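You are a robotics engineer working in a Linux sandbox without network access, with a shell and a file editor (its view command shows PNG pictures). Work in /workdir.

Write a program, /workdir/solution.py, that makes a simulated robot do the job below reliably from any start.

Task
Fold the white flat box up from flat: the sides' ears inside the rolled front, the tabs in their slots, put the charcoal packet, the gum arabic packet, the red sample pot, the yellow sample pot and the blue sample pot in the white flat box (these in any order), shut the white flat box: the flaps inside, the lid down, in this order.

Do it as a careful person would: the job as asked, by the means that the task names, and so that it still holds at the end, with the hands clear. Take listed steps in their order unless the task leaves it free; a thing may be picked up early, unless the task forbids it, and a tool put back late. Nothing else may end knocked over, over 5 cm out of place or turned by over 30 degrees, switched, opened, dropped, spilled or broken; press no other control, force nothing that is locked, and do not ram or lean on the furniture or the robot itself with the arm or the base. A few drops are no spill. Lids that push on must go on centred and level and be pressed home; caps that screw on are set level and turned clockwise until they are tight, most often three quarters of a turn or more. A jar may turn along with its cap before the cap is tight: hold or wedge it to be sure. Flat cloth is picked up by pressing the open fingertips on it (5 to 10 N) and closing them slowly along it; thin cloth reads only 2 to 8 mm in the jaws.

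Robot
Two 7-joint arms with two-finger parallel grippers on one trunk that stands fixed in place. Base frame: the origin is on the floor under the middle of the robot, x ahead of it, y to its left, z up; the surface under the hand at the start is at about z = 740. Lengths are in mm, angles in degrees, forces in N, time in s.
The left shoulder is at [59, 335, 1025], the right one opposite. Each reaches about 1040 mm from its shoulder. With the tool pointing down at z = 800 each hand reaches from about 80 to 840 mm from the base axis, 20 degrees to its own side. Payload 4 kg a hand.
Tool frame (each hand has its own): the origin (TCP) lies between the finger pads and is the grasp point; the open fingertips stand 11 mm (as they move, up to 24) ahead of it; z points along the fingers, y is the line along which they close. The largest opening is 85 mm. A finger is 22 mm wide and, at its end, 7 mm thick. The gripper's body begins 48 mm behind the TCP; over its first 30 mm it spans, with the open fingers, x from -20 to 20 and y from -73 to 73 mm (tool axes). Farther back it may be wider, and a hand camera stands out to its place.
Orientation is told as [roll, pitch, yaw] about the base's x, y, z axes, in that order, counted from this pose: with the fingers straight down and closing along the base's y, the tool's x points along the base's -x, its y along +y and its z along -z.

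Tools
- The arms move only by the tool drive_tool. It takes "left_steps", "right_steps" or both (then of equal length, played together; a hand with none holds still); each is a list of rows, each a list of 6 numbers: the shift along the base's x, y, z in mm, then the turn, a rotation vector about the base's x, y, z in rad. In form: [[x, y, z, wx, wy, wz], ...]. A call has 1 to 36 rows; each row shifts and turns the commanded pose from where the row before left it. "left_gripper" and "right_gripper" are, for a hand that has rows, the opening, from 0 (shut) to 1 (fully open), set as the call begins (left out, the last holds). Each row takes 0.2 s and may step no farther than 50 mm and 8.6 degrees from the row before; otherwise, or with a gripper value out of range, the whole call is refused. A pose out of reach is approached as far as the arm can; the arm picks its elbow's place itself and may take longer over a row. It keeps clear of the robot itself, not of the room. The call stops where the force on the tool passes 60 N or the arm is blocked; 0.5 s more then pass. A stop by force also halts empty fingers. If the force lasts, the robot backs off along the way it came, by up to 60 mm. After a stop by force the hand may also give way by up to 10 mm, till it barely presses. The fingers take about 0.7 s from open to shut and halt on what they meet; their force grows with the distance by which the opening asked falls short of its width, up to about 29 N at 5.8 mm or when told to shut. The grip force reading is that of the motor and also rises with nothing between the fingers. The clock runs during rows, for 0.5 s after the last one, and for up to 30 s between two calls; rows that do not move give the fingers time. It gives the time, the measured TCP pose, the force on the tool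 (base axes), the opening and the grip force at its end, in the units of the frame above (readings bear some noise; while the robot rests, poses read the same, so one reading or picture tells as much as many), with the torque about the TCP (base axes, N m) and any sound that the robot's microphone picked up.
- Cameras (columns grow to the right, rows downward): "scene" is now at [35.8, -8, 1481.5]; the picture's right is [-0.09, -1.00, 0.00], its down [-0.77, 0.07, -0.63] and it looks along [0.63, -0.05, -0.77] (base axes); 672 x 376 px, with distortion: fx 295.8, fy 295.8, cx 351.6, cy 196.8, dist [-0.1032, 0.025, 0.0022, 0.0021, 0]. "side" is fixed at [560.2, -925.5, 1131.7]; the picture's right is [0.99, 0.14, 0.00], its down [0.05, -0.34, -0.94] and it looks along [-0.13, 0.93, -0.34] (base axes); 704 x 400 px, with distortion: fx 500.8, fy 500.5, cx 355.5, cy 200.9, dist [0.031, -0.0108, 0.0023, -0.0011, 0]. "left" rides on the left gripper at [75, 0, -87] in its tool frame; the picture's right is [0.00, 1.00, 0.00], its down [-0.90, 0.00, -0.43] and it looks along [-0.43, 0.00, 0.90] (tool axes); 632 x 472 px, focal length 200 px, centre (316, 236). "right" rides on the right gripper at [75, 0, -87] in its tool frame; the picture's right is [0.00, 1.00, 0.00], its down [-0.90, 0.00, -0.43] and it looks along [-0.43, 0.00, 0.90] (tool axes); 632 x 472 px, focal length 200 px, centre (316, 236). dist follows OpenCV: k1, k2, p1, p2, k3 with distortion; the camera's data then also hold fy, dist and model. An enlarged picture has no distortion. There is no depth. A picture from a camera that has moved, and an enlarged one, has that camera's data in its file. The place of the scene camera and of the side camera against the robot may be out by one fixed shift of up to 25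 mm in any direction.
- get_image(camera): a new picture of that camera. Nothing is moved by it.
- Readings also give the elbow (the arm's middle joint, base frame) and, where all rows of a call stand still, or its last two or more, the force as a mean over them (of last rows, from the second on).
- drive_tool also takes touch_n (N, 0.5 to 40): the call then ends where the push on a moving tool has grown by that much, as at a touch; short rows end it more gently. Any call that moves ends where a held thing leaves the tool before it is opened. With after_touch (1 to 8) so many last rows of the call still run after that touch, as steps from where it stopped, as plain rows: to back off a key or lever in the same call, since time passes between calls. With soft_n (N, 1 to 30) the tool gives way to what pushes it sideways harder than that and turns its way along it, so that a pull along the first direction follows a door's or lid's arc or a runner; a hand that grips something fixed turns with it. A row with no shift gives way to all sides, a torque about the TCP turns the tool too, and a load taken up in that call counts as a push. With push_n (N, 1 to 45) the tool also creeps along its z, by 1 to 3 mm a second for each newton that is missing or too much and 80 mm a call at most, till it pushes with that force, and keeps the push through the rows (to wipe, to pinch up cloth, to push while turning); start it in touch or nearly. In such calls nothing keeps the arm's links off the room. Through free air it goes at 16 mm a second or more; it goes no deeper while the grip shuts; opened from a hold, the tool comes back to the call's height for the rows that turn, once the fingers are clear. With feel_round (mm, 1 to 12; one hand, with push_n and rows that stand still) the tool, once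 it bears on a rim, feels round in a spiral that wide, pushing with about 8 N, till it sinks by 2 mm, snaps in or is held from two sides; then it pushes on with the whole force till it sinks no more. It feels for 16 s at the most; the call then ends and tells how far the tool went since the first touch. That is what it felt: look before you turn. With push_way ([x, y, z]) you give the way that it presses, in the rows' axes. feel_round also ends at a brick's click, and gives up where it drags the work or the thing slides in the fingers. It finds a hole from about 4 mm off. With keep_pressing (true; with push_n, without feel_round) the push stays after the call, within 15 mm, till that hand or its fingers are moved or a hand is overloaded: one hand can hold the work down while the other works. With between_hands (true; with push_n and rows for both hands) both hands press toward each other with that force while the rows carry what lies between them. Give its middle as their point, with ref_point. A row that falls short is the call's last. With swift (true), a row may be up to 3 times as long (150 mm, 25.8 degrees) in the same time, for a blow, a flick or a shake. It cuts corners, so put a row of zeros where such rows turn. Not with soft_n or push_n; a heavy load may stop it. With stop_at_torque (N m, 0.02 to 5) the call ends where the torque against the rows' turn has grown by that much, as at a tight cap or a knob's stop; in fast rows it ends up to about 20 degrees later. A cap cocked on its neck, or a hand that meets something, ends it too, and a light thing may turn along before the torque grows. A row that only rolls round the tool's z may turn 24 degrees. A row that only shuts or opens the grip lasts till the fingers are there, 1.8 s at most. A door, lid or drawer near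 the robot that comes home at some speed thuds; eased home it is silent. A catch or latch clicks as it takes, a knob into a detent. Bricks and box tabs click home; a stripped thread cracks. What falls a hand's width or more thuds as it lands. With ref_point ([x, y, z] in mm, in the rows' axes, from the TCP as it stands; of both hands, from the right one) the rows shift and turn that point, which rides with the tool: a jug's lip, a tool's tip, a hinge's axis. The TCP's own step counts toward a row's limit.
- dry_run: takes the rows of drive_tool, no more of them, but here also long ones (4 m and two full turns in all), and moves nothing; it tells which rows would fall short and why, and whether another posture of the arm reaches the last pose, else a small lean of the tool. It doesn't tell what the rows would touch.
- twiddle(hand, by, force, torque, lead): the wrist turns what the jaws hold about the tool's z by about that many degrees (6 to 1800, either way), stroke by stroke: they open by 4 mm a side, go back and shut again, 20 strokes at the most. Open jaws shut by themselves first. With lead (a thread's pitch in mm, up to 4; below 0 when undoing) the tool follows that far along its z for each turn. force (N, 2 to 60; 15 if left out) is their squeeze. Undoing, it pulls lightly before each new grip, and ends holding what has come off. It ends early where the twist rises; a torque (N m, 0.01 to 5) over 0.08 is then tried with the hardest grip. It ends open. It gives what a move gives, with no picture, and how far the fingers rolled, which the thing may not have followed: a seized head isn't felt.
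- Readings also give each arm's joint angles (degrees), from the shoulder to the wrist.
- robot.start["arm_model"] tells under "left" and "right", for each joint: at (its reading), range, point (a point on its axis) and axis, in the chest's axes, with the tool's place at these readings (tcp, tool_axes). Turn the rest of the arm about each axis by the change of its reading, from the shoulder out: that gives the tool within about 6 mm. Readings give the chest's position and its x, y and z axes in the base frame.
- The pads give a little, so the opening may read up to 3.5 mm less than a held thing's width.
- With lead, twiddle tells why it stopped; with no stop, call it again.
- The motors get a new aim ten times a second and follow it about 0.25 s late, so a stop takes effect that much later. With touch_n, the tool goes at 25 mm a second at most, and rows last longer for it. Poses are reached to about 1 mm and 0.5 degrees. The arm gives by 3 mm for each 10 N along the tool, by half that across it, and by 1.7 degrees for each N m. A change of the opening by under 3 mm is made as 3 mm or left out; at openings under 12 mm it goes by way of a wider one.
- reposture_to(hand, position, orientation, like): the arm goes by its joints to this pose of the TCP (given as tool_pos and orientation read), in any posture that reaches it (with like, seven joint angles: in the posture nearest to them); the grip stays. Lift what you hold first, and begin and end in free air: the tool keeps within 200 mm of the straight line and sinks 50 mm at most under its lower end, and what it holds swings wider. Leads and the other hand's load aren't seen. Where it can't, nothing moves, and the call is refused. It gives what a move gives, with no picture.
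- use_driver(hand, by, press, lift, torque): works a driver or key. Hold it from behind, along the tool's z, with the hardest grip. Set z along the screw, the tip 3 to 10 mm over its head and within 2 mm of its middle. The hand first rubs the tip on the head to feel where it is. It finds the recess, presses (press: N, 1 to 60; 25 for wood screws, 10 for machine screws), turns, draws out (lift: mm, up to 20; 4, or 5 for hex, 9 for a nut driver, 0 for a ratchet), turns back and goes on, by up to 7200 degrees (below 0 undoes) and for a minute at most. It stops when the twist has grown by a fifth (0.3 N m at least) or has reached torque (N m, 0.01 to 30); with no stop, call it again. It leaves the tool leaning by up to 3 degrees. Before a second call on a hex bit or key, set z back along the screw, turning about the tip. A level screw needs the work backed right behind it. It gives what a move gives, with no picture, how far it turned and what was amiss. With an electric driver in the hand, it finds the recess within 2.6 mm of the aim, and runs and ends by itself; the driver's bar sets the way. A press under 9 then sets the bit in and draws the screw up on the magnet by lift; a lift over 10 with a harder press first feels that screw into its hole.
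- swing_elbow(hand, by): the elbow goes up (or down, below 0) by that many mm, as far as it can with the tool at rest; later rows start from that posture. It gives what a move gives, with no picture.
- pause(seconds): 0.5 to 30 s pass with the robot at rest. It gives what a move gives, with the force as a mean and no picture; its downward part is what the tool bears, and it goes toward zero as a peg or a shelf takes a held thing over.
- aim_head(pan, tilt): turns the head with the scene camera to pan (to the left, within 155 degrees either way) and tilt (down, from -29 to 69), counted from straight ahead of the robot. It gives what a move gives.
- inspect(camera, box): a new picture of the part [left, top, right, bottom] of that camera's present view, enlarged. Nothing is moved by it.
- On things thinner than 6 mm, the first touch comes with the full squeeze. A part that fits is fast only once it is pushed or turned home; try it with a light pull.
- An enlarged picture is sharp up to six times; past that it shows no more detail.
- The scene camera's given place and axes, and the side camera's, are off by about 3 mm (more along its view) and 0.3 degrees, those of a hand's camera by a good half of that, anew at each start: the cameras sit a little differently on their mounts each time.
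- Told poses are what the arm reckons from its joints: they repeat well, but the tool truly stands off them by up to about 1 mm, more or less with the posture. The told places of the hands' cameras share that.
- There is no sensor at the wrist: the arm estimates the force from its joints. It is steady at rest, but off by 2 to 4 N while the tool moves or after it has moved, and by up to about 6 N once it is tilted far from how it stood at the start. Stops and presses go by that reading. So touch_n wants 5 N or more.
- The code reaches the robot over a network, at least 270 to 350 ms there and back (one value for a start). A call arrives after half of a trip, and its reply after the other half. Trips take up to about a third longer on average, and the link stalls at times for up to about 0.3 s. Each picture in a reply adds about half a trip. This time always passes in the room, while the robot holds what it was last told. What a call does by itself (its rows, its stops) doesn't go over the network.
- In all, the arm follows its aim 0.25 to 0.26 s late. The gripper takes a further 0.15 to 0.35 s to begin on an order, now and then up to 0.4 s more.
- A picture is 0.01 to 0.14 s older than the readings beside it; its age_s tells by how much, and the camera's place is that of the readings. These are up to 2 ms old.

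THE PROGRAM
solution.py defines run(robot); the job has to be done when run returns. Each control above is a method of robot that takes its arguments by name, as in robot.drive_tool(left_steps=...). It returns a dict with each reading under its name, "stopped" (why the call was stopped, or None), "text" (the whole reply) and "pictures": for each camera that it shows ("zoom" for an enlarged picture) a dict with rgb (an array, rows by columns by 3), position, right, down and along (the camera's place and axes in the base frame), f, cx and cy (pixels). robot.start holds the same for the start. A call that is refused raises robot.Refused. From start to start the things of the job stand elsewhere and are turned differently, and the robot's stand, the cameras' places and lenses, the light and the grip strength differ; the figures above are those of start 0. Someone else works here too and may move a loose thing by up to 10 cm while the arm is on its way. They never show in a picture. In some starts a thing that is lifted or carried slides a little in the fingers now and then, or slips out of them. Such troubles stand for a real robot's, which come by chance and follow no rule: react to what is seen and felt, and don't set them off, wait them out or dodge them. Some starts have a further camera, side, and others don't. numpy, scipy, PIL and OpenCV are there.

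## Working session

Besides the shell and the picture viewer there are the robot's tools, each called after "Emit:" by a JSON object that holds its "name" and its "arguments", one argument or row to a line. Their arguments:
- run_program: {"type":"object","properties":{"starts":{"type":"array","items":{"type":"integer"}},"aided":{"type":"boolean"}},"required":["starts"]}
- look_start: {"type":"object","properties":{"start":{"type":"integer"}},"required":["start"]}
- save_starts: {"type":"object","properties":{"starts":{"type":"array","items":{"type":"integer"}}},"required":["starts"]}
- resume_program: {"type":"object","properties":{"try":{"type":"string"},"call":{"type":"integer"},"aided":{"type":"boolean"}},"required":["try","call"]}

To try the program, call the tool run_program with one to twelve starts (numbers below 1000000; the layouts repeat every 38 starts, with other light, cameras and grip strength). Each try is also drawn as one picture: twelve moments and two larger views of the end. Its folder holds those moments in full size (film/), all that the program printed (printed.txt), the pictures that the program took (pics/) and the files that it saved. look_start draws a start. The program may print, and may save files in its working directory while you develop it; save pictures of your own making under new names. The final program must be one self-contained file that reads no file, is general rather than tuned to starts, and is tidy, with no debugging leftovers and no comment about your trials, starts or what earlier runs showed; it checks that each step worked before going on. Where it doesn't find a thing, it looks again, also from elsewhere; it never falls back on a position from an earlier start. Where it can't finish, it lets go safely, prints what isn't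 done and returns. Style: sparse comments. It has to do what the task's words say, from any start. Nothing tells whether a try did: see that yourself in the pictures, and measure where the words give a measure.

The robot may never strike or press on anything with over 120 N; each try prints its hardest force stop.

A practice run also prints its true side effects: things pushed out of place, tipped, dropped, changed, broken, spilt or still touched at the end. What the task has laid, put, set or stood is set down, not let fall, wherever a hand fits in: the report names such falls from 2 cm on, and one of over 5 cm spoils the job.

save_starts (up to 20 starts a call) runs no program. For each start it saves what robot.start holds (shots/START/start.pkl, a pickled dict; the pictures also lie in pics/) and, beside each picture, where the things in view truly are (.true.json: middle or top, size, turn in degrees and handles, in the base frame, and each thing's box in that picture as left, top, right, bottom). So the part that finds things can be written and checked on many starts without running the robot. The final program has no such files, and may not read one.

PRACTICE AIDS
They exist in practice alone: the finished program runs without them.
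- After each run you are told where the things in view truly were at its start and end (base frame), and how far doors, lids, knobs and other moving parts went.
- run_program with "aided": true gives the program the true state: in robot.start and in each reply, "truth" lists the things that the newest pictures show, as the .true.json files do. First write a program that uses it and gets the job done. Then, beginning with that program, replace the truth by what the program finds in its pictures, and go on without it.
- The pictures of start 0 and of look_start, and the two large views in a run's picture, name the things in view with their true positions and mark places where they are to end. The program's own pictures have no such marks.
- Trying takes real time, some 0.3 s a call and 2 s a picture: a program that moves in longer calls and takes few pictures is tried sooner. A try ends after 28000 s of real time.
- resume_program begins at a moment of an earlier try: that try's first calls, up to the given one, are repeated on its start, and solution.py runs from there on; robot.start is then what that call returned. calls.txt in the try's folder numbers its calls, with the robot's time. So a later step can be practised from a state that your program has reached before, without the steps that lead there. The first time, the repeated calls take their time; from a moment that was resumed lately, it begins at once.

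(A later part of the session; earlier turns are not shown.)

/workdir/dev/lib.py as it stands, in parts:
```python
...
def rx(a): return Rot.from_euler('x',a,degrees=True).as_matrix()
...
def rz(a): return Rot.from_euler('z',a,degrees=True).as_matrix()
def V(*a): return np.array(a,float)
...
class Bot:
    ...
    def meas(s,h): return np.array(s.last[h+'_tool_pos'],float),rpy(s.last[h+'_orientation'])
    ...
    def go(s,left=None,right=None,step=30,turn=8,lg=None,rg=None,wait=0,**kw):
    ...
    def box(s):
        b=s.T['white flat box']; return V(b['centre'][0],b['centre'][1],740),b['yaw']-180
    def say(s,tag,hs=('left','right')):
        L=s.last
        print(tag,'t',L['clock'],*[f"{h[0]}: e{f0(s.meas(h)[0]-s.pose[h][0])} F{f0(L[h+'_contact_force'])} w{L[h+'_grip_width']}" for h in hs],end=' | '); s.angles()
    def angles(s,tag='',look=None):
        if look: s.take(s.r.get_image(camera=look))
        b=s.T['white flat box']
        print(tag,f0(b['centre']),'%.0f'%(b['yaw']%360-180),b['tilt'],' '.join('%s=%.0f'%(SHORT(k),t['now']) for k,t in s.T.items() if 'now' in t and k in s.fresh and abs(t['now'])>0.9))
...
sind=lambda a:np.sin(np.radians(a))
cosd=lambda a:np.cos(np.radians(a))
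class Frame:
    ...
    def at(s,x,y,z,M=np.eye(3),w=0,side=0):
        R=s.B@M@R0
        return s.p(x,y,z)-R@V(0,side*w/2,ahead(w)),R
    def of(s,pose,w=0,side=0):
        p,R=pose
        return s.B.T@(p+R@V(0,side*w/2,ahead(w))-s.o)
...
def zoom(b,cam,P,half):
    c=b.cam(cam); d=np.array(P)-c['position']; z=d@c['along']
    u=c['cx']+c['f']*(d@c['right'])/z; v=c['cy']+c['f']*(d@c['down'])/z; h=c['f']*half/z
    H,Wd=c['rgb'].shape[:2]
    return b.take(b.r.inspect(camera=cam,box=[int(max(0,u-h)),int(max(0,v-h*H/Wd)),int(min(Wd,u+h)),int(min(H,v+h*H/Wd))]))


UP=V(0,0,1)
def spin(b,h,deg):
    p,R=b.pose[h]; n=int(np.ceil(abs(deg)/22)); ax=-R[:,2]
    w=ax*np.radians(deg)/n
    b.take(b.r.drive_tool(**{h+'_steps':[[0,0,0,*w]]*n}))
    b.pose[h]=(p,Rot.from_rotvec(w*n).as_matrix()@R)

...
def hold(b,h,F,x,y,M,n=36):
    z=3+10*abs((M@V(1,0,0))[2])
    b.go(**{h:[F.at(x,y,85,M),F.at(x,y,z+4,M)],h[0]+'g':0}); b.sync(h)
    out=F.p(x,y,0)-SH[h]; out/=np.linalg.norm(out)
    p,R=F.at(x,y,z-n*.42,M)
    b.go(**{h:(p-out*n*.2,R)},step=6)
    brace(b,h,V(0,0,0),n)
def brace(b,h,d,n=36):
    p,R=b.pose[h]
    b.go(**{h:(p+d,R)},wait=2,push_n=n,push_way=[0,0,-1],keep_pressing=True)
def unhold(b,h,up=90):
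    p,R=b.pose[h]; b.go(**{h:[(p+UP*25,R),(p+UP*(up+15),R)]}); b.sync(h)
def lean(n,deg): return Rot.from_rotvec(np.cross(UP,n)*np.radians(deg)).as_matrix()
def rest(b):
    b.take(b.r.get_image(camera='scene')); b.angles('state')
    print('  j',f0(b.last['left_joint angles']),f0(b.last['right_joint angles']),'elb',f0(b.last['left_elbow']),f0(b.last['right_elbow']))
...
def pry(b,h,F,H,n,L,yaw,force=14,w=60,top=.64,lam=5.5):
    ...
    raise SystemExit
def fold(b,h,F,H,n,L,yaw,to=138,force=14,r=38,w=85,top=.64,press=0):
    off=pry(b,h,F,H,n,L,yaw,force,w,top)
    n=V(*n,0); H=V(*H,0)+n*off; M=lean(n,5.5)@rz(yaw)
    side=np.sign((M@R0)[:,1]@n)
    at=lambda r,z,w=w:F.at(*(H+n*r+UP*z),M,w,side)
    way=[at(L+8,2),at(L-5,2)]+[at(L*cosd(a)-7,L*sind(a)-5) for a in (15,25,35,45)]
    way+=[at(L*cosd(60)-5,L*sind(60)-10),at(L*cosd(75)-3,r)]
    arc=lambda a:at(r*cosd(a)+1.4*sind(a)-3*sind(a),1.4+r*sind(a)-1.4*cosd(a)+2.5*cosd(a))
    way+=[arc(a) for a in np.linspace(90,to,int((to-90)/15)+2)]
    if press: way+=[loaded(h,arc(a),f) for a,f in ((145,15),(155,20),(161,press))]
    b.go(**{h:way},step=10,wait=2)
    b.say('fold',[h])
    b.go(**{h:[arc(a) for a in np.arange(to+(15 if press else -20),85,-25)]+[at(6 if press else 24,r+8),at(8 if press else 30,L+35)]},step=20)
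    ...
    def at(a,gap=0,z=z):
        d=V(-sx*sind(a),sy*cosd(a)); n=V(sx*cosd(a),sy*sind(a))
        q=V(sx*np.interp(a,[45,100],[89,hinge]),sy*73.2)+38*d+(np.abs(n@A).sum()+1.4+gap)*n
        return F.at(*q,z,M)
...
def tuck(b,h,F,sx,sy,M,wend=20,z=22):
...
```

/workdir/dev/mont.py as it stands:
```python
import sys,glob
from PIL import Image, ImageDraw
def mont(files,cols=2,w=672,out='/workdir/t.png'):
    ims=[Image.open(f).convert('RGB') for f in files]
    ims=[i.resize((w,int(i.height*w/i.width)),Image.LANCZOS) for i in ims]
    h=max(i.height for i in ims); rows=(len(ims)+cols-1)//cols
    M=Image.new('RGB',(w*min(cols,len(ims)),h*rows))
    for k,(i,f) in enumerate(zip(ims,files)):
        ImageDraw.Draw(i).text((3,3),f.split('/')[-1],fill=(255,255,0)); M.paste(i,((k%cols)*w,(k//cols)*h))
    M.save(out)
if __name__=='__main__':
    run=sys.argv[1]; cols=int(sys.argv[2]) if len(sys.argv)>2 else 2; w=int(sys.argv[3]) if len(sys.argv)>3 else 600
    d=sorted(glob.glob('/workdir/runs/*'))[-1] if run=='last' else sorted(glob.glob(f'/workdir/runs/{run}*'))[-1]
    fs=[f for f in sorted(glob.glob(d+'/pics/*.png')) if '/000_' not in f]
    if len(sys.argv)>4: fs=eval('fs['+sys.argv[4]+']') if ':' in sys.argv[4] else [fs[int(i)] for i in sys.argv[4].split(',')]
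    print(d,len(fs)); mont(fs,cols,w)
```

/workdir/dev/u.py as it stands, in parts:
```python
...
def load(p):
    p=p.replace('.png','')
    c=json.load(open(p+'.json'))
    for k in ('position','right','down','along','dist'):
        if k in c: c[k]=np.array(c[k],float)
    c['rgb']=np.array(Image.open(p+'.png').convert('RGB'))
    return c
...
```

View /workdir/t.png

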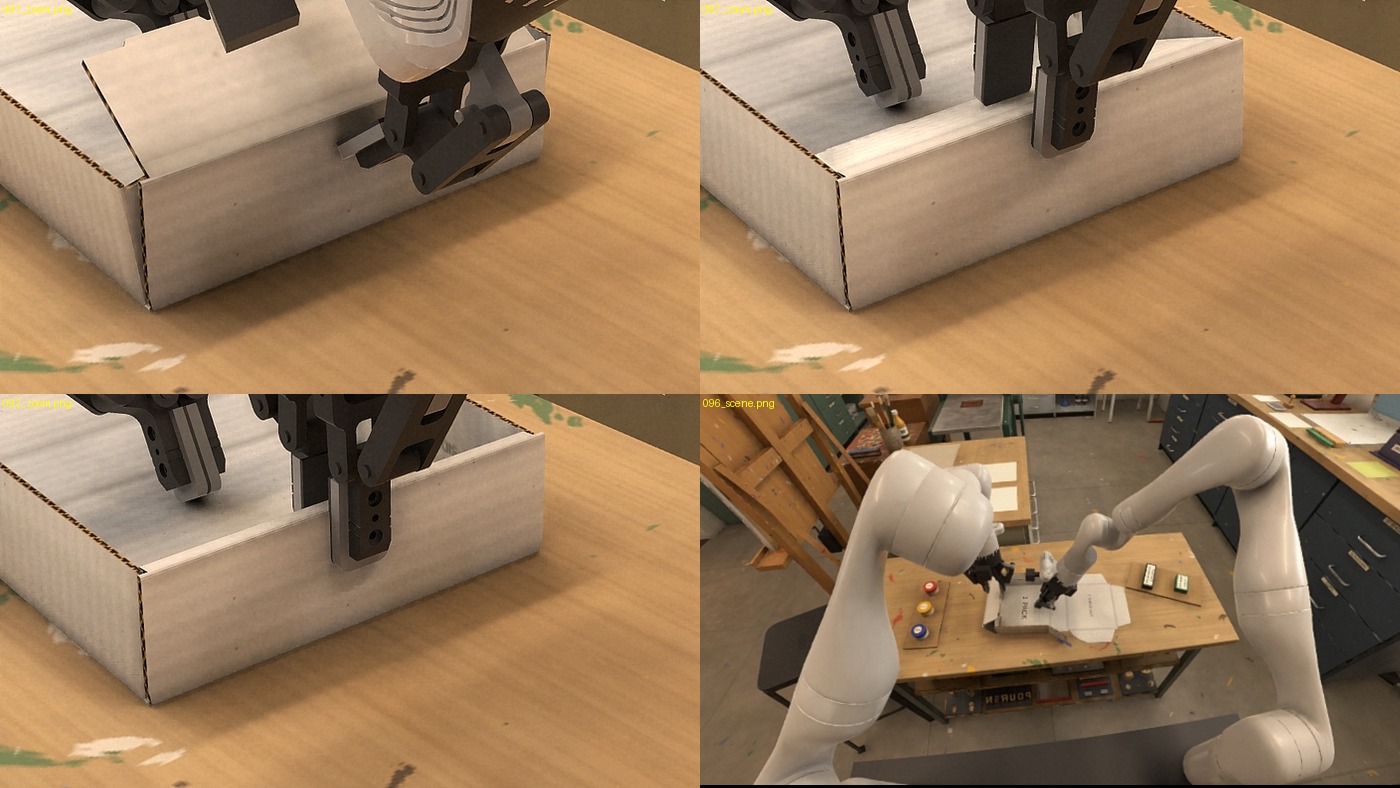

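```bash
cd /workdir; cat > dev/e19.py <<'E'
def run(robot):
    b=Bot(robot)
    rest(b)
    F=Frame(*b.box())
    h='left'; n=V(0,1,0)
    def arc(a,r,l,w=85): return F.at(0,76.5+r*cosd(a)-1*sind(a),1.4+r*sind(a)-1.4*cosd(a),lean(n,l)@rz(180),w,-1)
    print(F.of(b.meas(h),17,-1),F.of(b.meas(h),17,1))
    for r,w in ((18,26),(10,26),(8,20),(8,14),(8,0)):
        b.go(left=arc(90,r,0,max(w,10)),lg=w/85,step=4,wait=3); b.say('r%d w%d z%.0f'%(r,w,F.of(b.meas(h),12)[2]),[h])
        if np.linalg.norm(b.last['left_contact_force'])>45: break
    print(b.last['text'][-400:])
    zoom(b,'side',F.p(0,80,30),130)
    b.go(left=b.pose[h],lg=.4,wait=3)
    p,R=b.pose[h]
    b.go(left=(p+UP*90,R)); rest(b)
    zoom(b,'side',F.p(0,80,30),130)
E
sh dev/mk.sh e19.py; cat dev/mk.sh
```

```text
#!/bin/bash
cd /workdir
(cat dev/lib.py dev/$1; echo "
_run=run
def run(robot):
    try: _run(robot)
    except SystemExit: print('ABORTED')") > solution.py
```

Emit:
{"name": "resume_program", "arguments": {
  "try": "runs/032_start36",
  "call": 68,
  "aided": true
}}

```text
start 36: the program ran to its end; ended at 172 s after 12 calls; force stops 0; side effects: set box is still touched; picture: runs/033_start36/film.png
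truly, at the start (base frame, mm): white flat box middle [551.0, 45.0, 741.0], turned 176.0 degrees; charcoal packet middle [614.0, -364.0, 757.0], turned -25.0 degrees; white flat box inside top [551.0, 43.0, 743.0], turned 176.0 degrees; gum arabic packet middle [569.0, -459.0, 758.0], turned -25.0 degrees; sample pot middle [644.0, 337.0, 763.0], turned -93.0 degrees; sample pot middle [565.0, 340.0, 763.0], turned -93.0 degrees; sample pot middle [485.0, 344.0, 763.0], turned -93.0 degrees; white flat box inner wall middle [563.0, 204.0, 741.0], turned to -0.0 degrees (shut 90.0, open 0.0); white flat box right front ear middle [445.0, 156.0, 741.0], turned to -0.0 degrees (shut 90.0, open 0.0); white flat box wall top middle [561.0, 176.0, 741.0], turned to -0.0 degrees (shut 90.0, open 0.0); white flat box front wall middle [559.0, 147.0, 741.0], turned to -0.0 degrees (shut 90.0, open 0.0); jar board middle [565.0, 340.0, 744.0], turned -93.0 degrees; white flat box right lid wing middle [433.0, -149.0, 741.0], turned to 0.0 degrees (shut 90.0, open 0.0); white flat box right back ear middle [430.0, -48.0, 741.0], turned to 0.0 degrees (shut 90.0, open 0.0); white flat box lid middle [537.0, -154.0, 741.0], turned to 0.0 degrees (shut 90.0, open 0.0); white flat box back wall middle [544.0, -57.0, 741.0], turned to -0.0 degrees (shut 90.0, open 0.0)
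truly, at the end (base frame, mm): white flat box middle [550.0, 43.0, 741.0], turned 175.0 degrees; charcoal packet middle [614.0, -364.0, 757.0], turned -25.0 degrees; white flat box inside top [550.0, 42.0, 743.0], turned 175.0 degrees; gum arabic packet middle [569.0, -459.0, 758.0], turned -25.0 degrees; sample pot middle [644.0, 337.0, 763.0], turned -93.0 degrees; sample pot middle [565.0, 340.0, 763.0], turned -93.0 degrees; sample pot middle [485.0, 344.0, 763.0], turned -93.0 degrees; white flat box back wall middle [541.0, -58.0, 741.0], turned to 0.3 degrees (shut 90.0, open 0.0); white flat box wall top middle [557.0, 117.0, 793.0], turned to 80.7 degrees (shut 90.0, open 0.0); white flat box inner wall middle [556.0, 113.0, 768.0], turned to 98.4 degrees (shut 90.0, open 0.0); white flat box front wall middle [557.0, 120.0, 767.0], turned to 89.5 degrees (shut 90.0, open 0.0); white flat box right side middle [461.0, 51.0, 767.0], turned to 88.7 degrees (shut 90.0, open 0.0); white flat box left side middle [640.0, 36.0, 767.0], turned to 88.7 degrees (shut 90.0, open 0.0); white flat box right front ear middle [497.0, 122.0, 768.0], turned to 89.6 degrees (shut 90.0, open 0.0); white flat box left front ear middle [617.0, 111.0, 768.0], turned to 89.6 degrees (shut 90.0, open 0.0); white flat box right back ear middle [437.0, -44.0, 767.0], turned to -33.0 degrees (shut 90.0, open 0.0)
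truly, parts that move: white flat box inner wall turns from 90 (shut) to 0 (open) degrees: -0 at the start, -0.2 to 108.3 on the way, 98.4 at the end; white flat box right front ear turns from 90 (shut) to 0 (open) degrees: -0 at the start, -48.3 to 159 on the way, 89.6 at the end; white flat box wall top turns from 90 (shut) to 0 (open) degrees: -0 at the start, -0 to 127.7 on the way, 80.7 at the end; white flat box front wall turns from 90 (shut) to 0 (open) degrees: -0 at the start, -0.1 to 91.3 on the way, 89.5 at the end; white flat box right lid wing turns from 90 (shut) to 0 (open) degrees: 0 at the start, 0 to 0 on the way, -0 at the end; white flat box right back ear turns from 90 (shut) to 0 (open) degrees: 0 at the start, -48.2 to 0.2 on the way, -33 at the end; white flat box lid turns from 90 (shut) to 0 (open) degrees: 0 at the start, -0.6 to 0 on the way, -0.6 at the end; white flat box back wall turns from 90 (shut) to 0 (open) degrees: -0 at the start, -0.4 to 0.6 on the way, 0.3 at the end
state (550 44 741) -5 0 top=99 inner=57 front=90 Ffe=92 Nfe=92 Nside=92 Fside=92 Nbe=-33
  j (50 55 49 86 -45 60 15) (3 54 -28 96 -17 21 84) elb (289 70 1264) (399 -320 1274)
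[ 1.14859857 76.48579538 30.13907887] [ 1.14880571 59.48582128 30.10940901]
r18 w26 z17 t 157.6 l: e(1 1 -1) F(2 3 6) w27.6 |  (550 44 741) -5 0 top=99 inner=52 front=90 Ffe=91 Nfe=91 Nside=92 Fside=92 Nbe=-33
r10 w26 z10 t 159.4 l: e(-0 1 -1) F(2 4 7) w27.6 |  (550 44 741) -5 0 top=99 inner=57 front=90 Ffe=91 Nfe=91 Nside=92 Fside=92 Nbe=-33
r8 w20 z9 t 161.6 l: e(0 -0 -0) F(1 5 10) w24.8 |  (550 44 741) -5 0 top=96 inner=63 front=89 Ffe=90 Nfe=90 Nside=91 Fside=91 Nbe=-33
r8 w14 z9 t 164.1 l: e(-0 -1 0) F(1 3 10) w19.6 |  (550 44 741) -5 0 top=81 inner=85 front=89 Ffe=90 Nfe=90 Nside=89 Fside=89 Nbe=-33
r8 w0 z10 t 165.8 l: e(0 2 0) F(-2 7 10) w9.2 |  (550 43 741) -5 0 top=72 inner=108 front=90 Ffe=90 Nfe=90 Nside=88 Fside=88 Nbe=-33
ng with: 36
right_moment: [-0.51, 0.33, 0.26]
right_grip_width: 0.0
right_finger_force: 29.8
right_joint angles: [2.7, 54.1, -27.4, 95.7, -17.1, 21.3, 83.5]
right_elbow: [399.1, -320.0, 1274.0]
left joints allow a turn about the tool's z of: [240.0, -200.0]
chest position: [-1.0, 0.1, 1024.8]
chest axes: [[1.0, 0.0, 0.0009], [0.0, 1.0, -0.0001], [-0.0009, 0.0001, 1.0]]
head pan, tilt: [-7.3, 53.4]
   ! heard: click, click
state (550 43 741) -5 0 top=81 inner=98 front=90 Ffe=90 Nfe=90 Nside=89 Fside=89 Nbe=-33
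  j (51 49 51 83 -40 67 11) (3 54 -27 96 -17 21 84) elb (270 85 1295) (399 -320 1274)
```

```bash
cd /workdir; python3 -c "
import pickle,json
s=pickle.load(open('shots/36/start.pkl','rb'))
for h in ('left','right'):
    m=s['arm_model'][h]; print(h,json.dumps(m)[:1500])
print(s['left_joint angles'],s['right_joint angles']); print(s.keys())
"; cat runs/033_start36/calls.txt | tail -14; nproc; free -g
```

```text
left {"at": [-8.92, 22.61, -30.96, 87.22, 11.92, 73.44, 156.52], "range": [[-175.0, 175.0], [-126.0, 126.0], [-175.0, 175.0], [2.0, 145.0], [-175.0, 175.0], [-117.0, 117.0], [-175.0, 175.0]], "point": [[60.0, 330.0, -128.4], [59.2, 335.3, 0.0], [138.1, 354.1, 194.2], [215.9, 360.8, 389.7], [397.0, 275.3, 331.6], [490.0, 234.6, 301.5], [490.0, 234.5, 134.0]], "axis": [[0.0, 0.0, -1.0], [-0.155, 0.9879, 0.0], [0.3799, 0.0596, 0.9231], [0.3363, 0.9208, -0.1978], [0.8791, -0.3822, -0.2846], [0.3988, 0.9171, 0.0001], [0.0004, 0.0, -1.0]], "slides": [false, false, false, false, false, false, false], "tcp": [490.1, 234.5, -8.0], "tool_axes": [[-1.0, 0.0004, -0.0004], [0.0004, 1.0, 0.0], [0.0004, 0.0, -1.0]]}
right {"at": [4.32, 22.33, -36.61, 82.0, 13.21, 80.06, 138.94], "range": [[-175.0, 175.0], [-126.0, 126.0], [-175.0, 175.0], [2.0, 145.0], [-175.0, 175.0], [-117.0, 117.0], [-175.0, 175.0]], "point": [[60.0, -330.0, -128.4], [60.4, -335.4, 0.0], [140.6, -335.7, 194.6], [216.4, -324.8, 390.6], [367.0, -184.9, 356.0], [445.5, -116.1, 337.6], [445.1, -115.8, 170.2]], "axis": [[0.0, 0.0, 1.0], [-0.0754, 0.9972, 0.0], [-0.3789, -0.0286, -0.925], [-0.6106, 0.7588, 0.2266], [-0.7414, -0.6483, 0.1733], [-0.6581, 0.7529, 0.0015], [0.0015, -0.0007, 1.0]], "slides": [false, false, false, false, false, false, false], "tcp": [444.9, -115.7, 28.1], "tool_axes": [[-1.0, -0.0017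, 0.0015], [-0.0017, 1.0, 0.0008], [-0.0015, 0.0007, -1.0]]}
[-8.9, 22.6, -31.0, 87.2, 11.9, 73.4, 156.5] [4.3, 22.3, -36.6, 82.0, 13.2, 80.1, 138.9]
dict_keys(['stopped', 'text', 'clock', 'left_tool_pos', 'left_orientation', 'left_contact_force', 'left_moment', 'left_grip_width', 'left_finger_force', 'left_joint angles', 'left_elbow', 'right_tool_pos', 'right_orientation', 'right_contact_force', 'right_moment', 'right_grip_width', 'right_finger_force', 'right_joint angles', 'right_elbow', 'chest position', 'chest axes', 'head pan, tilt', 'pictures', 'arm_model'])
67 153.5 s drive_tool
68 154.8 s drive_tool
69 155.1 s get_image
70 157.6 s drive_tool
71 159.4 s drive_tool
72 161.6 s drive_tool
73 164.1 s drive_tool
74 165.8 s drive_tool
75 166.1 s get_image
76 166.6 s inspect
77 169.6 s drive_tool
78 171.2 s drive_tool
79 171.5 s get_image
80 172.0 s inspect
2
               total        used        free      shared  buff/cache   available
Mem:               3           0           3           0           0           3
Swap:              0           0           0
```

```bash
cd /workdir; cat >> dev/lib.py <<'E'

HL=rx(-30)@rz(90)
def fourth(b):
    F=Frame(*b.box())
    unhold(b,'right',80)
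    b.go(left=F.at(0,73,75,rz(180),34),right=F.at(0,-200,130,rz(-100)),lg=.4,rg=.4)
    b.go(left=F.at(0,73,22,rz(180),34)); b.go(left=F.at(0,73,22,rz(180),10),lg=0,wait=2)
    spin(b,'right',-170)
    F=Frame(*b.box()); M=rz(90)
    tuck(b,'right',F,1,-1,M)
    tuck(b,'right',F,-1,-1,M)
    b.angles('back ears')
    b.go(left=b.pose['left'],lg=.4,wait=2)
    b.go(left=F.at(0,73,110,rz(180),34))
def fifth(b,press=27):
    F=Frame(*b.box())
    b.go(left=F.at(0,-100,130,HL),right=F.at(130,-230,110,rz(90)),lg=0,rg=60/85)
    hold(b,'left',F,0,-170,HL)
    brace(b,'left',F.B@V(5,0,0))
    fold(b,'right',F,(84.5,-225),(1,0),43.5,90,w=60,to=132,r=32,press=press)
    F=Frame(*b.box())
    brace(b,'left',F.B@V(-10,0,0))
    fold(b,'right',F,(-84.5,-225),(-1,0),43.5,90,w=60,to=132,r=32,press=press)
    unhold(b,'left',60)
    F=Frame(*b.box())
    b.go(right=F.at(25,-330,110,rz(180)))
    hold(b,'left',F,-40,-195,HL)
    brace(b,'left',F.B@V(0,-5,0))
    fold(b,'right',F,(25,-270.6),(0,-1),42.4,180,w=60,to=132,r=32,press=press)
    unhold(b,'left',80); b.angles('wings')
E
cat > dev/e20.py <<'E'
def run(robot):
    b=Bot(robot)
    rest(b)
    fourth(b); fifth(b); rest(b)
E
sh dev/mk.sh e20.py; python3 dev/mock.py 36 2>&1 | grep -E "!!|Error|ABORT|line"
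```

```text
   !! hands within -14
   !! hands within -12
   !! hands within -15
   !! hands within -15
   !! hands within 5
   !! hands within -16
ABORTED
```

Emit:
{"name": "resume_program", "arguments": {
  "try": "runs/033_start36",
  "call": 78,
  "aided": true
}}

```text
start 36: the program ran to its end; ended at 288 s after 55 calls; force stops 0; side effects: set box lid is still touched; picture: runs/034_start36/film.png
truly, at the start (base frame, mm): white flat box middle [551.0, 45.0, 741.0], turned 176.0 degrees; charcoal packet middle [614.0, -364.0, 757.0], turned -25.0 degrees; white flat box inside top [551.0, 43.0, 743.0], turned 176.0 degrees; gum arabic packet middle [569.0, -459.0, 758.0], turned -25.0 degrees; sample pot middle [644.0, 337.0, 763.0], turned -93.0 degrees; sample pot middle [565.0, 340.0, 763.0], turned -93.0 degrees; sample pot middle [485.0, 344.0, 763.0], turned -93.0 degrees; white flat box inner wall middle [563.0, 204.0, 741.0], turned to -0.0 degrees (shut 90.0, open 0.0); white flat box right front ear middle [445.0, 156.0, 741.0], turned to -0.0 degrees (shut 90.0, open 0.0); white flat box wall top middle [561.0, 176.0, 741.0], turned to -0.0 degrees (shut 90.0, open 0.0); white flat box front wall middle [559.0, 147.0, 741.0], turned to -0.0 degrees (shut 90.0, open 0.0); jar board middle [565.0, 340.0, 744.0], turned -93.0 degrees; white flat box right lid wing middle [433.0, -149.0, 741.0], turned to 0.0 degrees (shut 90.0, open 0.0); white flat box right back ear middle [430.0, -48.0, 741.0], turned to 0.0 degrees (shut 90.0, open 0.0); white flat box lid middle [537.0, -154.0, 741.0], turned to 0.0 degrees (shut 90.0, open 0.0); white flat box back wall middle [544.0, -57.0, 741.0], turned to -0.0 degrees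 (shut 90.0, open 0.0)
truly, at the end (base frame, mm): white flat box middle [546.0, 46.0, 742.0], turned 175.0 degrees; charcoal packet middle [614.0, -364.0, 757.0], turned -25.0 degrees; white flat box inside top [546.0, 45.0, 743.0], turned 175.0 degrees; gum arabic packet middle [569.0, -459.0, 758.0], turned -25.0 degrees; sample pot middle [644.0, 337.0, 763.0], turned -93.0 degrees; sample pot middle [565.0, 340.0, 763.0], turned -93.0 degrees; sample pot middle [485.0, 344.0, 763.0], turned -93.0 degrees; white flat box right lid wing middle [446.0, -148.0, 761.0], turned to 91.9 degrees (shut 90.0, open 0.0); white flat box lid flap middle [522.0, -243.0, 747.0], turned to 16.7 degrees (shut 90.0, open 0.0); white flat box lid middle [530.0, -152.0, 741.0], turned to 0.2 degrees (shut 90.0, open 0.0); white flat box back wall middle [538.0, -55.0, 741.0], turned to -0.2 degrees (shut 90.0, open 0.0); white flat box left lid wing middle [613.0, -162.0, 761.0], turned to 92.4 degrees (shut 90.0, open 0.0); white flat box right back ear middle [479.0, -24.0, 768.0], turned to 85.8 degrees (shut 90.0, open 0.0); white flat box left back ear middle [601.0, -34.0, 768.0], turned to 85.6 degrees (shut 90.0, open 0.0); goods board middle [590.0, -414.0, 744.0], turned -25.0 degrees; white flat box right side middle [457.0, 54.0, 767.0], turned to 88.8 degrees (shut 90.0, open 0.0)
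truly, parts that move: white flat box inner wall turns from 90 (shut) to 0 (open) degrees: -0 at the start, -0 to 108.3 on the way, 97.3 at the end; white flat box right front ear turns from 90 (shut) to 0 (open) degrees: -0 at the start, -0 to -0 on the way, -0 at the end; white flat box wall top turns from 90 (shut) to 0 (open) degrees: -0 at the start, -0 to 98.9 on the way, 81.8 at the end; white flat box front wall turns from 90 (shut) to 0 (open) degrees: -0 at the start, -0 to 90.5 on the way, 89.5 at the end; white flat box right lid wing turns from 90 (shut) to 0 (open) degrees: 0 at the start, 0 to 172 on the way, 91.9 at the end; white flat box right back ear turns from 90 (shut) to 0 (open) degrees: 0 at the start, -33 to 158.5 on the way, 85.8 at the end; white flat box lid turns from 90 (shut) to 0 (open) degrees: 0 at the start, -0.3 to 0.2 on the way, 0.2 at the end; white flat box back wall turns from 90 (shut) to 0 (open) degrees: -0 at the start, -0.2 to 0.3 on the way, -0.2 at the end
state (550 43 741) -5 0 top=81 inner=98 front=90 Nside=89 Fside=89 Nbe=-33 Fbe=-36
  j (51 49 51 83 -40 67 11) (3 54 -27 96 -17 21 84) elb (270 85 1295) (399 -320 1274)
ear t 187.5 r: e(-0 0 -2) F(2 -2 1) w34.0 |  (550 42 742) -5 0 top=82 inner=99 front=90 Nside=89 Fside=89 Fbe=155
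pinch t 188.9 r: e(0 -0 -0) F(4 -1 3) w20.4 |  (550 43 742) -5 0 top=82 inner=99 front=90 Nside=89 Fside=89 Fbe=159
ear t 199.6 r: e(0 -0 -1) F(3 -1 3) w34.0 |  (550 42 742) -5 0 top=82 inner=99 front=90 Nside=89 Fside=89 Nbe=155 Fbe=86
pinch t 201.0 r: e(-0 -1 -1) F(3 1 4) w20.0 |  (550 43 742) -5 0 top=82 inner=99 front=90 Nside=89 Fside=89 Nbe=158 Fbe=86
back ears (550 43 742) -5 0 top=82 inner=99 front=90 Nside=89 Fside=89 Nbe=86 Fbe=86
pry off -1.6 f 2 rad -4.6 t 226.5 r: e(0 0 0) F(2 1 2) w60.1 |  (551 42 742) -5 0 Nside=89 Fside=89 Nbe=86 Fbe=86 Fwing=12
pry off -3.2 f 8 rad -6.3 t 235.6 r: e(0 0 0) F(8 0 3) w60.8 |  (552 42 742) -5 0 Nside=89 Fside=89 Nbe=86 Fbe=86 Fwing=62
   !! hands within -12
fold t 242.1 r: e(5 1 9) F(6 1 16) w61.2 |  (552 42 742) -5 0 Nside=89 Fside=89 Nbe=86 Fbe=86 Fwing=172
   !! hands within -12
   !! hands within 3
pry off -3.7 f 11 rad -1.1 t 256.6 r: e(0 0 0) F(-11 -1 7) w62.0 |  (551 42 742) -4 0 Nside=89 Fside=89 Nbe=86 Fbe=86 Fwing=92 Nwing=40
   !! hands within -12
fold t 263.2 r: e(-2 2 6) F(-2 1 16) w62.4 |  (551 42 742) -4 0 Nside=89 Fside=89 Nbe=86 Fbe=86 Fwing=92 Nwing=172
   !! hands within -15
   !! hands within 5
pry off -0.7 f 13 rad -0.1 t 286.6 r: e(0 0 0) F(1 -14 5) w62.0 |  (546 47 742) -5 0 Nside=89 Nbe=86 Fbe=86 flap=43 Fwing=92 Nwing=92
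   !! hands within -20
ABORTED
```

```bash
cd /workdir; python3 - <<'E'
s=open('dev/lib.py').read()
s=s.replace("def fold(b,h,F,H,n,L,yaw,to=138,force=14,r=38,w=85,top=.64,press=0):\n    off=pry(b,h,F,H,n,L,yaw,force,w,top)","def fold(b,h,F,H,n,L,yaw,to=138,force=14,r=38,w=85,top=.64,press=0,skip=False):\n    off=0 if skip else pry(b,h,F,H,n,L,yaw,force,w,top)")
s=s.replace("HL=rx(-30)@rz(90)","HL=rx(-30)@rz(180)")
open('dev/lib.py','w').write(s)
E
cat > dev/e20.py <<'E'
def u(a): return V(-cosd(a),sind(a))
def lidpt(be,la,s,off=0):
    return V(-76.5,1.4)+51*u(be)+s*u(be+la)+off*u(be+la+90)
def run(robot):
    b=Bot(robot)
    rest(b); F=Frame(*b.box())
    unhold(b,'left',80)
    b.go(left=F.at(-20,-150,110,HL))
    hold(b,'left',F,-20,-185,HL)
    F=Frame(*b.box())
    fold(b,'right',F,(25,-270.6),(0,-1),42.4,180,w=60,to=132,r=32,press=18,skip=True)
    unhold(b,'left',80); b.angles('wings')
    F=Frame(*b.box())
    b.go(left=F.at(-40,73,90,rz(180),34),right=F.at(20,-270,80,rz(180),40),lg=.4,rg=40/85)
    b.go(left=F.at(-40,73,24,rz(180),34),right=F.at(20,-270,20,rz(180),40))
    b.go(left=F.at(-40,73,24,rz(180),10),right=F.at(20,-270.6,18,rz(180),0),lg=0,rg=0,wait=2); b.say('pinch')
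    def grip(be,la,tilt,w=0):
        q=lidpt(be,la,143.1)+17*u(90+tilt)
        return F.at(20,q[0],q[1],rx(-tilt)@rz(180),w)
    b.go(right=[grip(8,7,5),grip(18,12,12),grip(28,17,20),grip(37,23,28)],step=14); b.say('lift',['right'])
    zoom(b,'side',F.p(0,-100,80),220)
    p,R=b.pose['right']
    b.go(right=[(p,R),(p,R),(p,R),(p-R[:,2]*30+UP*10,R)],rg=1); b.angles('released')
    b.go(right=[F.at(0,-330,200,rx(20)@rz(-130)),F.at(0,-300,50,rx(50)@rz(-90))],rg=0)
    rest(b)
    zoom(b,'side',F.p(0,-100,80),220)
E
sh dev/mk.sh e20.py; python3 dev/mock.py 36 2>&1 | grep -E "!!|Error|ABORT|line"; tail -5 runs/034_start36/calls.txt
```

```text
129 280.1 s drive_tool
130 281.3 s drive_tool
131 283.2 s drive_tool
132 286.6 s drive_tool
133 287.8 s drive_tool
```

Emit:
{"name": "resume_program", "arguments": {
  "try": "runs/034_start36",
  "call": 133,
  "aided": true
}}

```text
start 36: the program ran to its end; ended at 326 s after 19 calls; force stops 0; side effects: set box front is still touched; set box inner is still touched; picture: runs/035_start36/film.png
truly, at the start (base frame, mm): white flat box middle [551.0, 45.0, 741.0], turned 176.0 degrees; charcoal packet middle [614.0, -364.0, 757.0], turned -25.0 degrees; white flat box inside top [551.0, 43.0, 743.0], turned 176.0 degrees; gum arabic packet middle [569.0, -459.0, 758.0], turned -25.0 degrees; sample pot middle [644.0, 337.0, 763.0], turned -93.0 degrees; sample pot middle [565.0, 340.0, 763.0], turned -93.0 degrees; sample pot middle [485.0, 344.0, 763.0], turned -93.0 degrees; white flat box inner wall middle [563.0, 204.0, 741.0], turned to -0.0 degrees (shut 90.0, open 0.0); white flat box right front ear middle [445.0, 156.0, 741.0], turned to -0.0 degrees (shut 90.0, open 0.0); white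 flat box wall top middle [561.0, 176.0, 741.0], turned to -0.0 degrees (shut 90.0, open 0.0); white flat box front wall middle [559.0, 147.0, 741.0], turned to -0.0 degrees (shut 90.0, open 0.0); jar board middle [565.0, 340.0, 744.0], turned -93.0 degrees; white flat box right lid wing middle [433.0, -149.0, 741.0], turned to 0.0 degrees (shut 90.0, open 0.0); white flat box right back ear middle [430.0, -48.0, 741.0], turned to 0.0 degrees (shut 90.0, open 0.0); white flat box lid middle [537.0, -154.0, 741.0], turned to 0.0 degrees (shut 90.0, open 0.0); white flat box back wall middle [544.0, -57.0, 741.0], turned to -0.0 degrees (shut 90.0, open 0.0)
truly, at the end (base frame, mm): white flat box middle [544.0, 49.0, 742.0], turned 175.0 degrees; charcoal packet middle [614.0, -364.0, 757.0], turned -25.0 degrees; white flat box inside top [544.0, 47.0, 743.0], turned 175.0 degrees; gum arabic packet middle [569.0, -459.0, 758.0], turned -25.0 degrees; sample pot middle [644.0, 337.0, 763.0], turned -93.0 degrees; sample pot middle [565.0, 340.0, 763.0], turned -93.0 degrees; sample pot middle [485.0, 344.0, 763.0], turned -93.0 degrees; white flat box right front ear middle [490.0, 127.0, 768.0], turned to 89.6 degrees (shut 90.0, open 0.0); white flat box wall top middle [550.0, 122.0, 793.0], turned to 82.5 degrees (shut 90.0, open 0.0); white flat box inner wall middle [550.0, 119.0, 768.0], turned to 98.0 degrees (shut 90.0, open 0.0); white flat box front wall middle [551.0, 125.0, 767.0], turned to 89.6 degrees (shut 90.0, open 0.0); white flat box lid flap middle [520.0, -219.0, 795.0], turned to 79.9 degrees (shut 90.0, open 0.0); white flat box right side middle [455.0, 57.0, 767.0], turned to 88.9 degrees (shut 90.0, open 0.0); white flat box left front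 ear middle [610.0, 116.0, 768.0], turned to 89.6 degrees (shut 90.0, open 0.0); white flat box lid middle [526.0, -148.0, 763.0], turned to -2.5 degrees (shut 90.0, open 0.0); white flat box left lid wing middle [610.0, -156.0, 782.0], turned to 92.4 degrees (shut 90.0, open 0.0)
truly, parts that move: white flat box inner wall turns from 90 (shut) to 0 (open) degrees: -0 at the start, -0 to 98.9 on the way, 98 at the end; white flat box right front ear turns from 90 (shut) to 0 (open) degrees: -0 at the start, -0 to 89.6 on the way, 89.6 at the end; white flat box wall top turns from 90 (shut) to 0 (open) degrees: -0 at the start, -0 to 82.5 on the way, 82.5 at the end; white flat box front wall turns from 90 (shut) to 0 (open) degrees: -0 at the start, -0 to 89.7 on the way, 89.6 at the end; white flat box right lid wing turns from 90 (shut) to 0 (open) degrees: 0 at the start, 0 to 172 on the way, 91.9 at the end; white flat box right back ear turns from 90 (shut) to 0 (open) degrees: 0 at the start, -33 to 158.5 on the way, 85.7 at the end; white flat box lid turns from 90 (shut) to 0 (open) degrees: 0 at the start, -2.5 to 13.4 on the way, -2.5 at the end; white flat box back wall turns from 90 (shut) to 0 (open) degrees: -0 at the start, -0.2 to 0.3 on the way, -0 at the end
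state (546 46 742) -5 0 Nwing=92 flap=17 Fwing=92 Nbe=86 Fbe=86 Nside=89
  j (38 53 6 88 -59 37 108) (-8 45 -24 97 16 40 -26) elb (327 125 1278) (353 -379 1323)
   !! hands within 3
fold t 303.1 r: e(2 -1 4) F(2 -2 11) w60.8 |  (546 46 742) -5 0 Nwing=92 flap=172 Fwing=92 Nbe=86 Fbe=86 Nside=89 Fside=89
wings (544 49 742) -5 0 Nwing=92 flap=92 Fwing=92 Nbe=86 Fbe=86 Nside=89 Fside=89
pinch t 312.2 l: e(-1 0 -1) F(1 0 1) w9.7 r: e(0 -0 1) F(2 0 4) w2.8 |  (544 49 741) -5 0 flap=90 Fwing=92 Nside=89 top=82 Nfe=90 inner=98 front=90 Ffe=90
lift t 316.2 r: e(0 -1 1) F(3 -4 3) w2.8 |  (544 49 742) -5 0 flap=61 lid=13 Fwing=92 Nside=89 top=82 Nfe=90 inner=98 front=90 Ffe=90
released (544 49 742) -5 0 Nbe=86 Fbe=86 Nside=89 Fside=89 top=82 Nfe=90 inner=98 front=90 Ffe=90
state (544 49 742) -5 0 flap=80 lid=-2 Fwing=92 Nside=89 top=82 Nfe=90 inner=98 front=90 Ffe=90
  j (49 49 42 97 -40 51 14) (-58 75 -65 100 19 42 87) elb (273 92 1299) (270 -677 1138)
```

```bash
cd /workdir; python3 dev/mont.py 035_start36 2 700 -3:; tail -4 runs/035_start36/calls.txt
```

```text
/workdir/runs/035_start36 3
149 320.4 s drive_tool
150 324.5 s drive_tool
151 324.8 s get_image
152 325.3 s inspect
```

View /workdir/t.png

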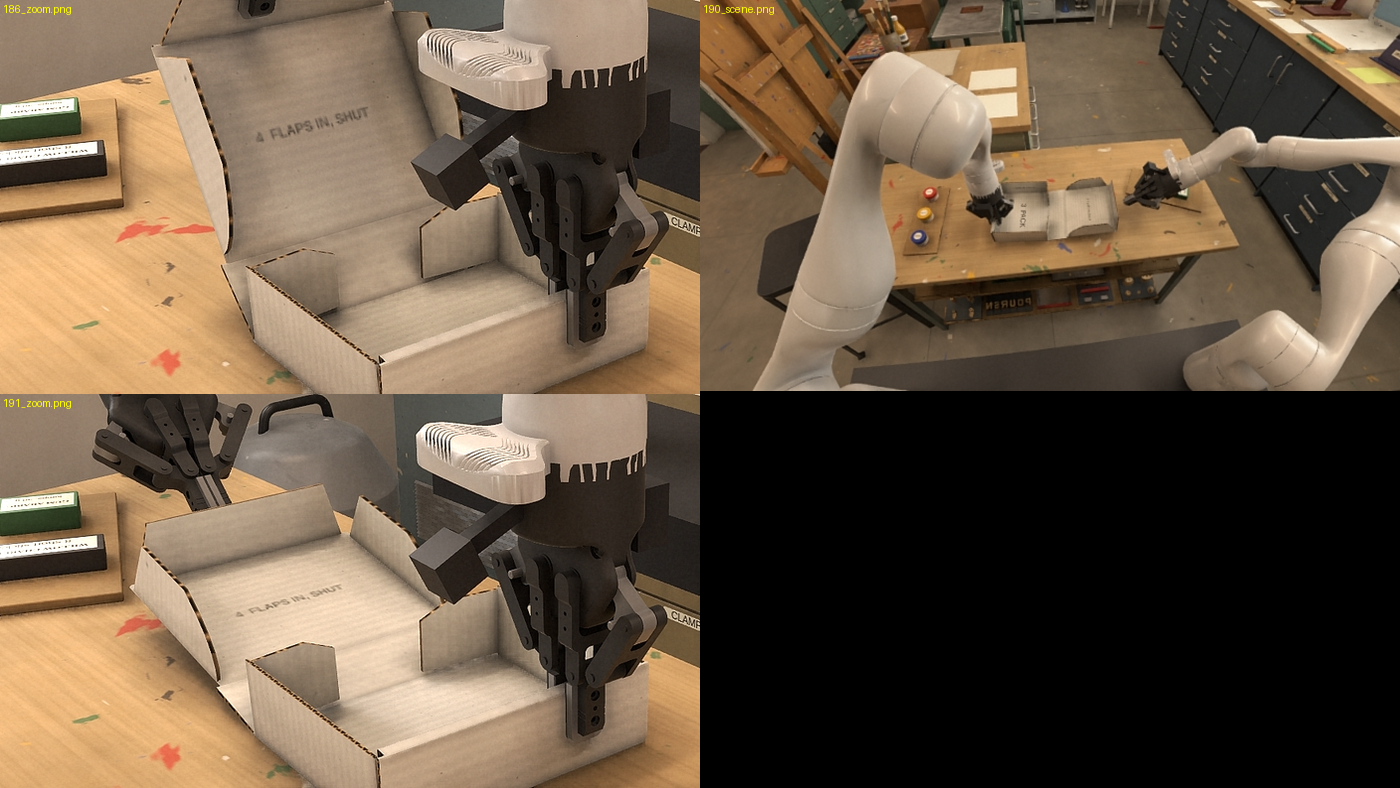

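```bash
cd /workdir; cat > dev/e20.py <<'E'
def u(a): return V(-cosd(a),sind(a))
def lidpt(be,la,s,off=0):
    return V(-76.5,1.4)+51*u(be)+s*u(be+la)+off*u(be+la+90)
def run(robot):
    b=Bot(robot)
    rest(b); F=Frame(*b.box())
    def push(be,la,l,s=120):
        q=lidpt(be,la,s,-1.4-11*abs(cosd(be+la+l-90)))
        return F.at(0,q[0],q[1],rx(l)@rz(-90))
    b.go(right=[F.at(0,-290,15,rx(50)@rz(-90)),F.at(0,-255,15,rx(50)@rz(-90)),push(25,0,50,130),push(40,5,50,130),push(52,15,45,125),push(63,27,40)],step=16); b.say('90',['right'])
    zoom(b,'side',F.p(0,-50,90),220)
    b.go(left=b.pose['left'],lg=.3,wait=2)
    M=rx(-15)@rz(270)
    b.go(left=[F.at(-40,75,70,rz(180),25),F.at(-40,110,90,rz(180),25)]); spin(b,'left',88)
    b.go(left=[F.at(0,80,70,M),F.at(0,80,57,M)],lg=0)
    b.go(left=F.at(0,79,48,M),step=5); b.say('left on',['left'])
    for be,la,l in ((75,40,35),(82,55,30),(84,66,30)):
        b.go(right=push(be,la,l),step=16); b.say('%d %d'%(be,la))
    zoom(b,'side',F.p(0,0,70),160)
    b.go(left=[F.at(0,85,75,M),F.at(0,200,120,M)])
    for be,la,l in ((82,76,25),(80,86,20),(82,92,20),(88,91,20),(91,90,20)):
        b.go(right=push(be,la,l),step=10); b.say('%d %d'%(be,la),['right'])
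        if la in (76,92,90): zoom(b,'side',F.p(0,0,50),160)
    p,R=b.pose['right']
    b.go(right=(p+UP*90,R),step=10)
    b.go(right=F.at(0,-200,200,rx(20)@rz(-90)))
    rest(b)
    zoom(b,'side',F.p(0,0,50),160)
E
sh dev/mk.sh e20.py; python3 dev/mock.py 36 2>&1 | grep -E "!!|Error|ABORT|line"
```

```text
(no output)
```

Emit:
{"name": "resume_program", "arguments": {
  "try": "runs/035_start36",
  "call": 150,
  "aided": true
}}

```text
start 36: the program ran to its end; ended at 361 s after 26 calls; force stops 0; side effects: none; picture: runs/036_start36/film.png
truly, at the start (base frame, mm): white flat box middle [551.0, 45.0, 741.0], turned 176.0 degrees; charcoal packet middle [614.0, -364.0, 757.0], turned -25.0 degrees; white flat box inside top [551.0, 43.0, 743.0], turned 176.0 degrees; gum arabic packet middle [569.0, -459.0, 758.0], turned -25.0 degrees; sample pot middle [644.0, 337.0, 763.0], turned -93.0 degrees; sample pot middle [565.0, 340.0, 763.0], turned -93.0 degrees; sample pot middle [485.0, 344.0, 763.0], turned -93.0 degrees; white flat box inner wall middle [563.0, 204.0, 741.0], turned to -0.0 degrees (shut 90.0, open 0.0); white flat box right front ear middle [445.0, 156.0, 741.0], turned to -0.0 degrees (shut 90.0, open 0.0); white flat box wall top middle [561.0, 176.0, 741.0], turned to -0.0 degrees (shut 90.0, open 0.0); white flat box front wall middle [559.0, 147.0, 741.0], turned to -0.0 degrees (shut 90.0, open 0.0); jar board middle [565.0, 340.0, 744.0], turned -93.0 degrees; white flat box right lid wing middle [433.0, -149.0, 741.0], turned to 0.0 degrees (shut 90.0, open 0.0); white flat box right back ear middle [430.0, -48.0, 741.0], turned to 0.0 degrees (shut 90.0, open 0.0); white flat box lid middle [537.0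, -154.0, 741.0], turned to 0.0 degrees (shut 90.0, open 0.0); white flat box back wall middle [544.0, -57.0, 741.0], turned to -0.0 degrees (shut 90.0, open 0.0)
truly, at the end (base frame, mm): white flat box middle [547.0, 157.0, 741.0], turned 178.0 degrees; charcoal packet middle [614.0, -364.0, 757.0], turned -25.0 degrees; white flat box inside top [547.0, 156.0, 743.0], turned 178.0 degrees; gum arabic packet middle [569.0, -459.0, 758.0], turned -25.0 degrees; sample pot middle [644.0, 337.0, 763.0], turned -93.0 degrees; sample pot middle [565.0, 340.0, 763.0], turned -93.0 degrees; sample pot middle [485.0, 344.0, 763.0], turned -93.0 degrees; white flat box wall top middle [550.0, 231.0, 793.0], turned to 82.7 degrees (shut 90.0, open 0.0); white flat box front wall middle [550.0, 234.0, 767.0], turned to 89.5 degrees (shut 90.0, open 0.0); white flat box inner wall middle [550.0, 227.0, 768.0], turned to 96.4 degrees (shut 90.0, open 0.0); white flat box lid flap middle [540.0, -85.0, 852.0], turned to 79.9 degrees (shut 90.0, open 0.0); jar board middle [565.0, 340.0, 744.0], turned -93.0 degrees; white flat box left side middle [637.0, 155.0, 767.0], turned to 88.9 degrees (shut 90.0, open 0.0); white flat box right side middle [458.0, 160.0, 767.0], turned to 88.9 degrees (shut 90.0, open 0.0); white flat box lid middle [542.0, -28.0, 799.0], turned to -0.6 degrees (shut 90.0, open 0.0); white flat box right lid wing middle [458.0, -19.0, 817.0], turned to 91.9 degrees (shut 90.0, open 0.0)
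truly, parts that move: white flat box inner wall turns from 90 (shut) to 0 (open) degrees: -0 at the start, -0 to 98.1 on the way, 96.4 at the end; white flat box right front ear turns from 90 (shut) to 0 (open) degrees: -0 at the start, -0 to -0 on the way, -0 at the end; white flat box wall top turns from 90 (shut) to 0 (open) degrees: -0 at the start, -0 to 82.7 on the way, 82.7 at the end; white flat box front wall turns from 90 (shut) to 0 (open) degrees: -0 at the start, -0 to 90.2 on the way, 89.5 at the end; white flat box right lid wing turns from 90 (shut) to 0 (open) degrees: 0 at the start, 0 to 91.9 on the way, 91.9 at the end; white flat box right back ear turns from 90 (shut) to 0 (open) degrees: 0 at the start, 0 to 88.4 on the way, 85.9 at the end; white flat box lid turns from 90 (shut) to 0 (open) degrees: 0 at the start, -2.5 to 13.4 on the way, -0.6 at the end; white flat box back wall turns from 90 (shut) to 0 (open) degrees: -0 at the start, -0.2 to 28.1 on the way, 28.1 at the end
state (544 49 742) -5 0 top=82 inner=98 front=90 flap=80 Nside=89 lid=-2 Fwing=92 Nwing=92 Fside=89
  j (49 49 42 97 -40 51 14) (-58 75 -65 100 19 42 87) elb (273 92 1299) (270 -677 1138)
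90 t 330.4 r: e(-0 -0 -0) F(2 -1 2) w0.0 |  (544 49 743) -5 1 top=83 inner=98 front=90 flap=80 Nside=89 lid=10 Fwing=92 Nwing=92 Nbe=88
left on t 339.8 l: e(-1 0 0) F(1 1 -0) w0.0 |  (547 157 741) -2 0 top=83 inner=96 front=90 flap=80 Nside=89 Fside=89 Nbe=86 back=28 Fbe=86
75 40 t 341.8 l: e(-0 1 0) F(1 1 -0) w0.0 r: e(-1 -1 -0) F(2 -1 4) w0.0 |  (547 157 741) -2 0 top=83 inner=96 front=90 flap=80 Nside=89 Fside=89 Nbe=86 back=28 Fbe=86
82 55 t 343.4 l: e(-0 0 0) F(2 0 0) w0.0 r: e(-0 0 0) F(2 1 4) w0.0 |  (547 157 741) -2 0 top=83 inner=96 front=90 Nside=89 Fside=89 Nbe=86 back=28 Fbe=86
84 66 t 344.6 l: e(-0 0 0) F(1 -0 0) w0.0 r: e(-0 -0 -0) F(3 -1 3) w0.0 |  (547 157 741) -2 0 top=83 inner=96 front=90 Nside=89 Fside=89 Nbe=86 back=28 Fbe=86
82 76 t 348.6 r: e(-1 -0 0) F(2 0 3) w0.0 |  (547 157 741) -2 0 top=83 inner=96 front=90 Fwing=92 Nwing=92 Nbe=86 back=28 Fbe=86
80 86 t 350.5 r: e(-1 -0 0) F(1 -1 3) w0.0 |  (547 157 741) -2 0 top=83 inner=96 front=90 Fwing=92 Nwing=92 Nbe=86 back=28 Fbe=86
82 92 t 351.7 r: e(-1 -0 0) F(3 -0 2) w0.0 |  (547 157 741) -2 0 top=83 inner=96 front=90 Fwing=92 Nwing=92 Nbe=86 back=28 Fbe=86
88 91 t 353.5 r: e(-1 -1 0) F(1 -0 2) w0.0 |  (547 157 741) -2 0 top=83 inner=96 front=90 Nside=89 Fside=89 Nbe=86 back=28 Fbe=86
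91 90 t 354.6 r: e(-0 -0 0) F(1 -1 3) w0.0 |  (547 157 741) -2 0 top=83 inner=96 front=90 Nside=89 Fside=89 Nbe=86 back=28 Fbe=86
state (547 157 741) -2 0 top=83 inner=96 front=90 flap=80 Nside=89 Nwing=92 Fside=89
  j (38 60 81 90 -69 94 -38) (-24 36 -52 92 11 56 60) elb (355 111 1231) (277 -436 1370)
```

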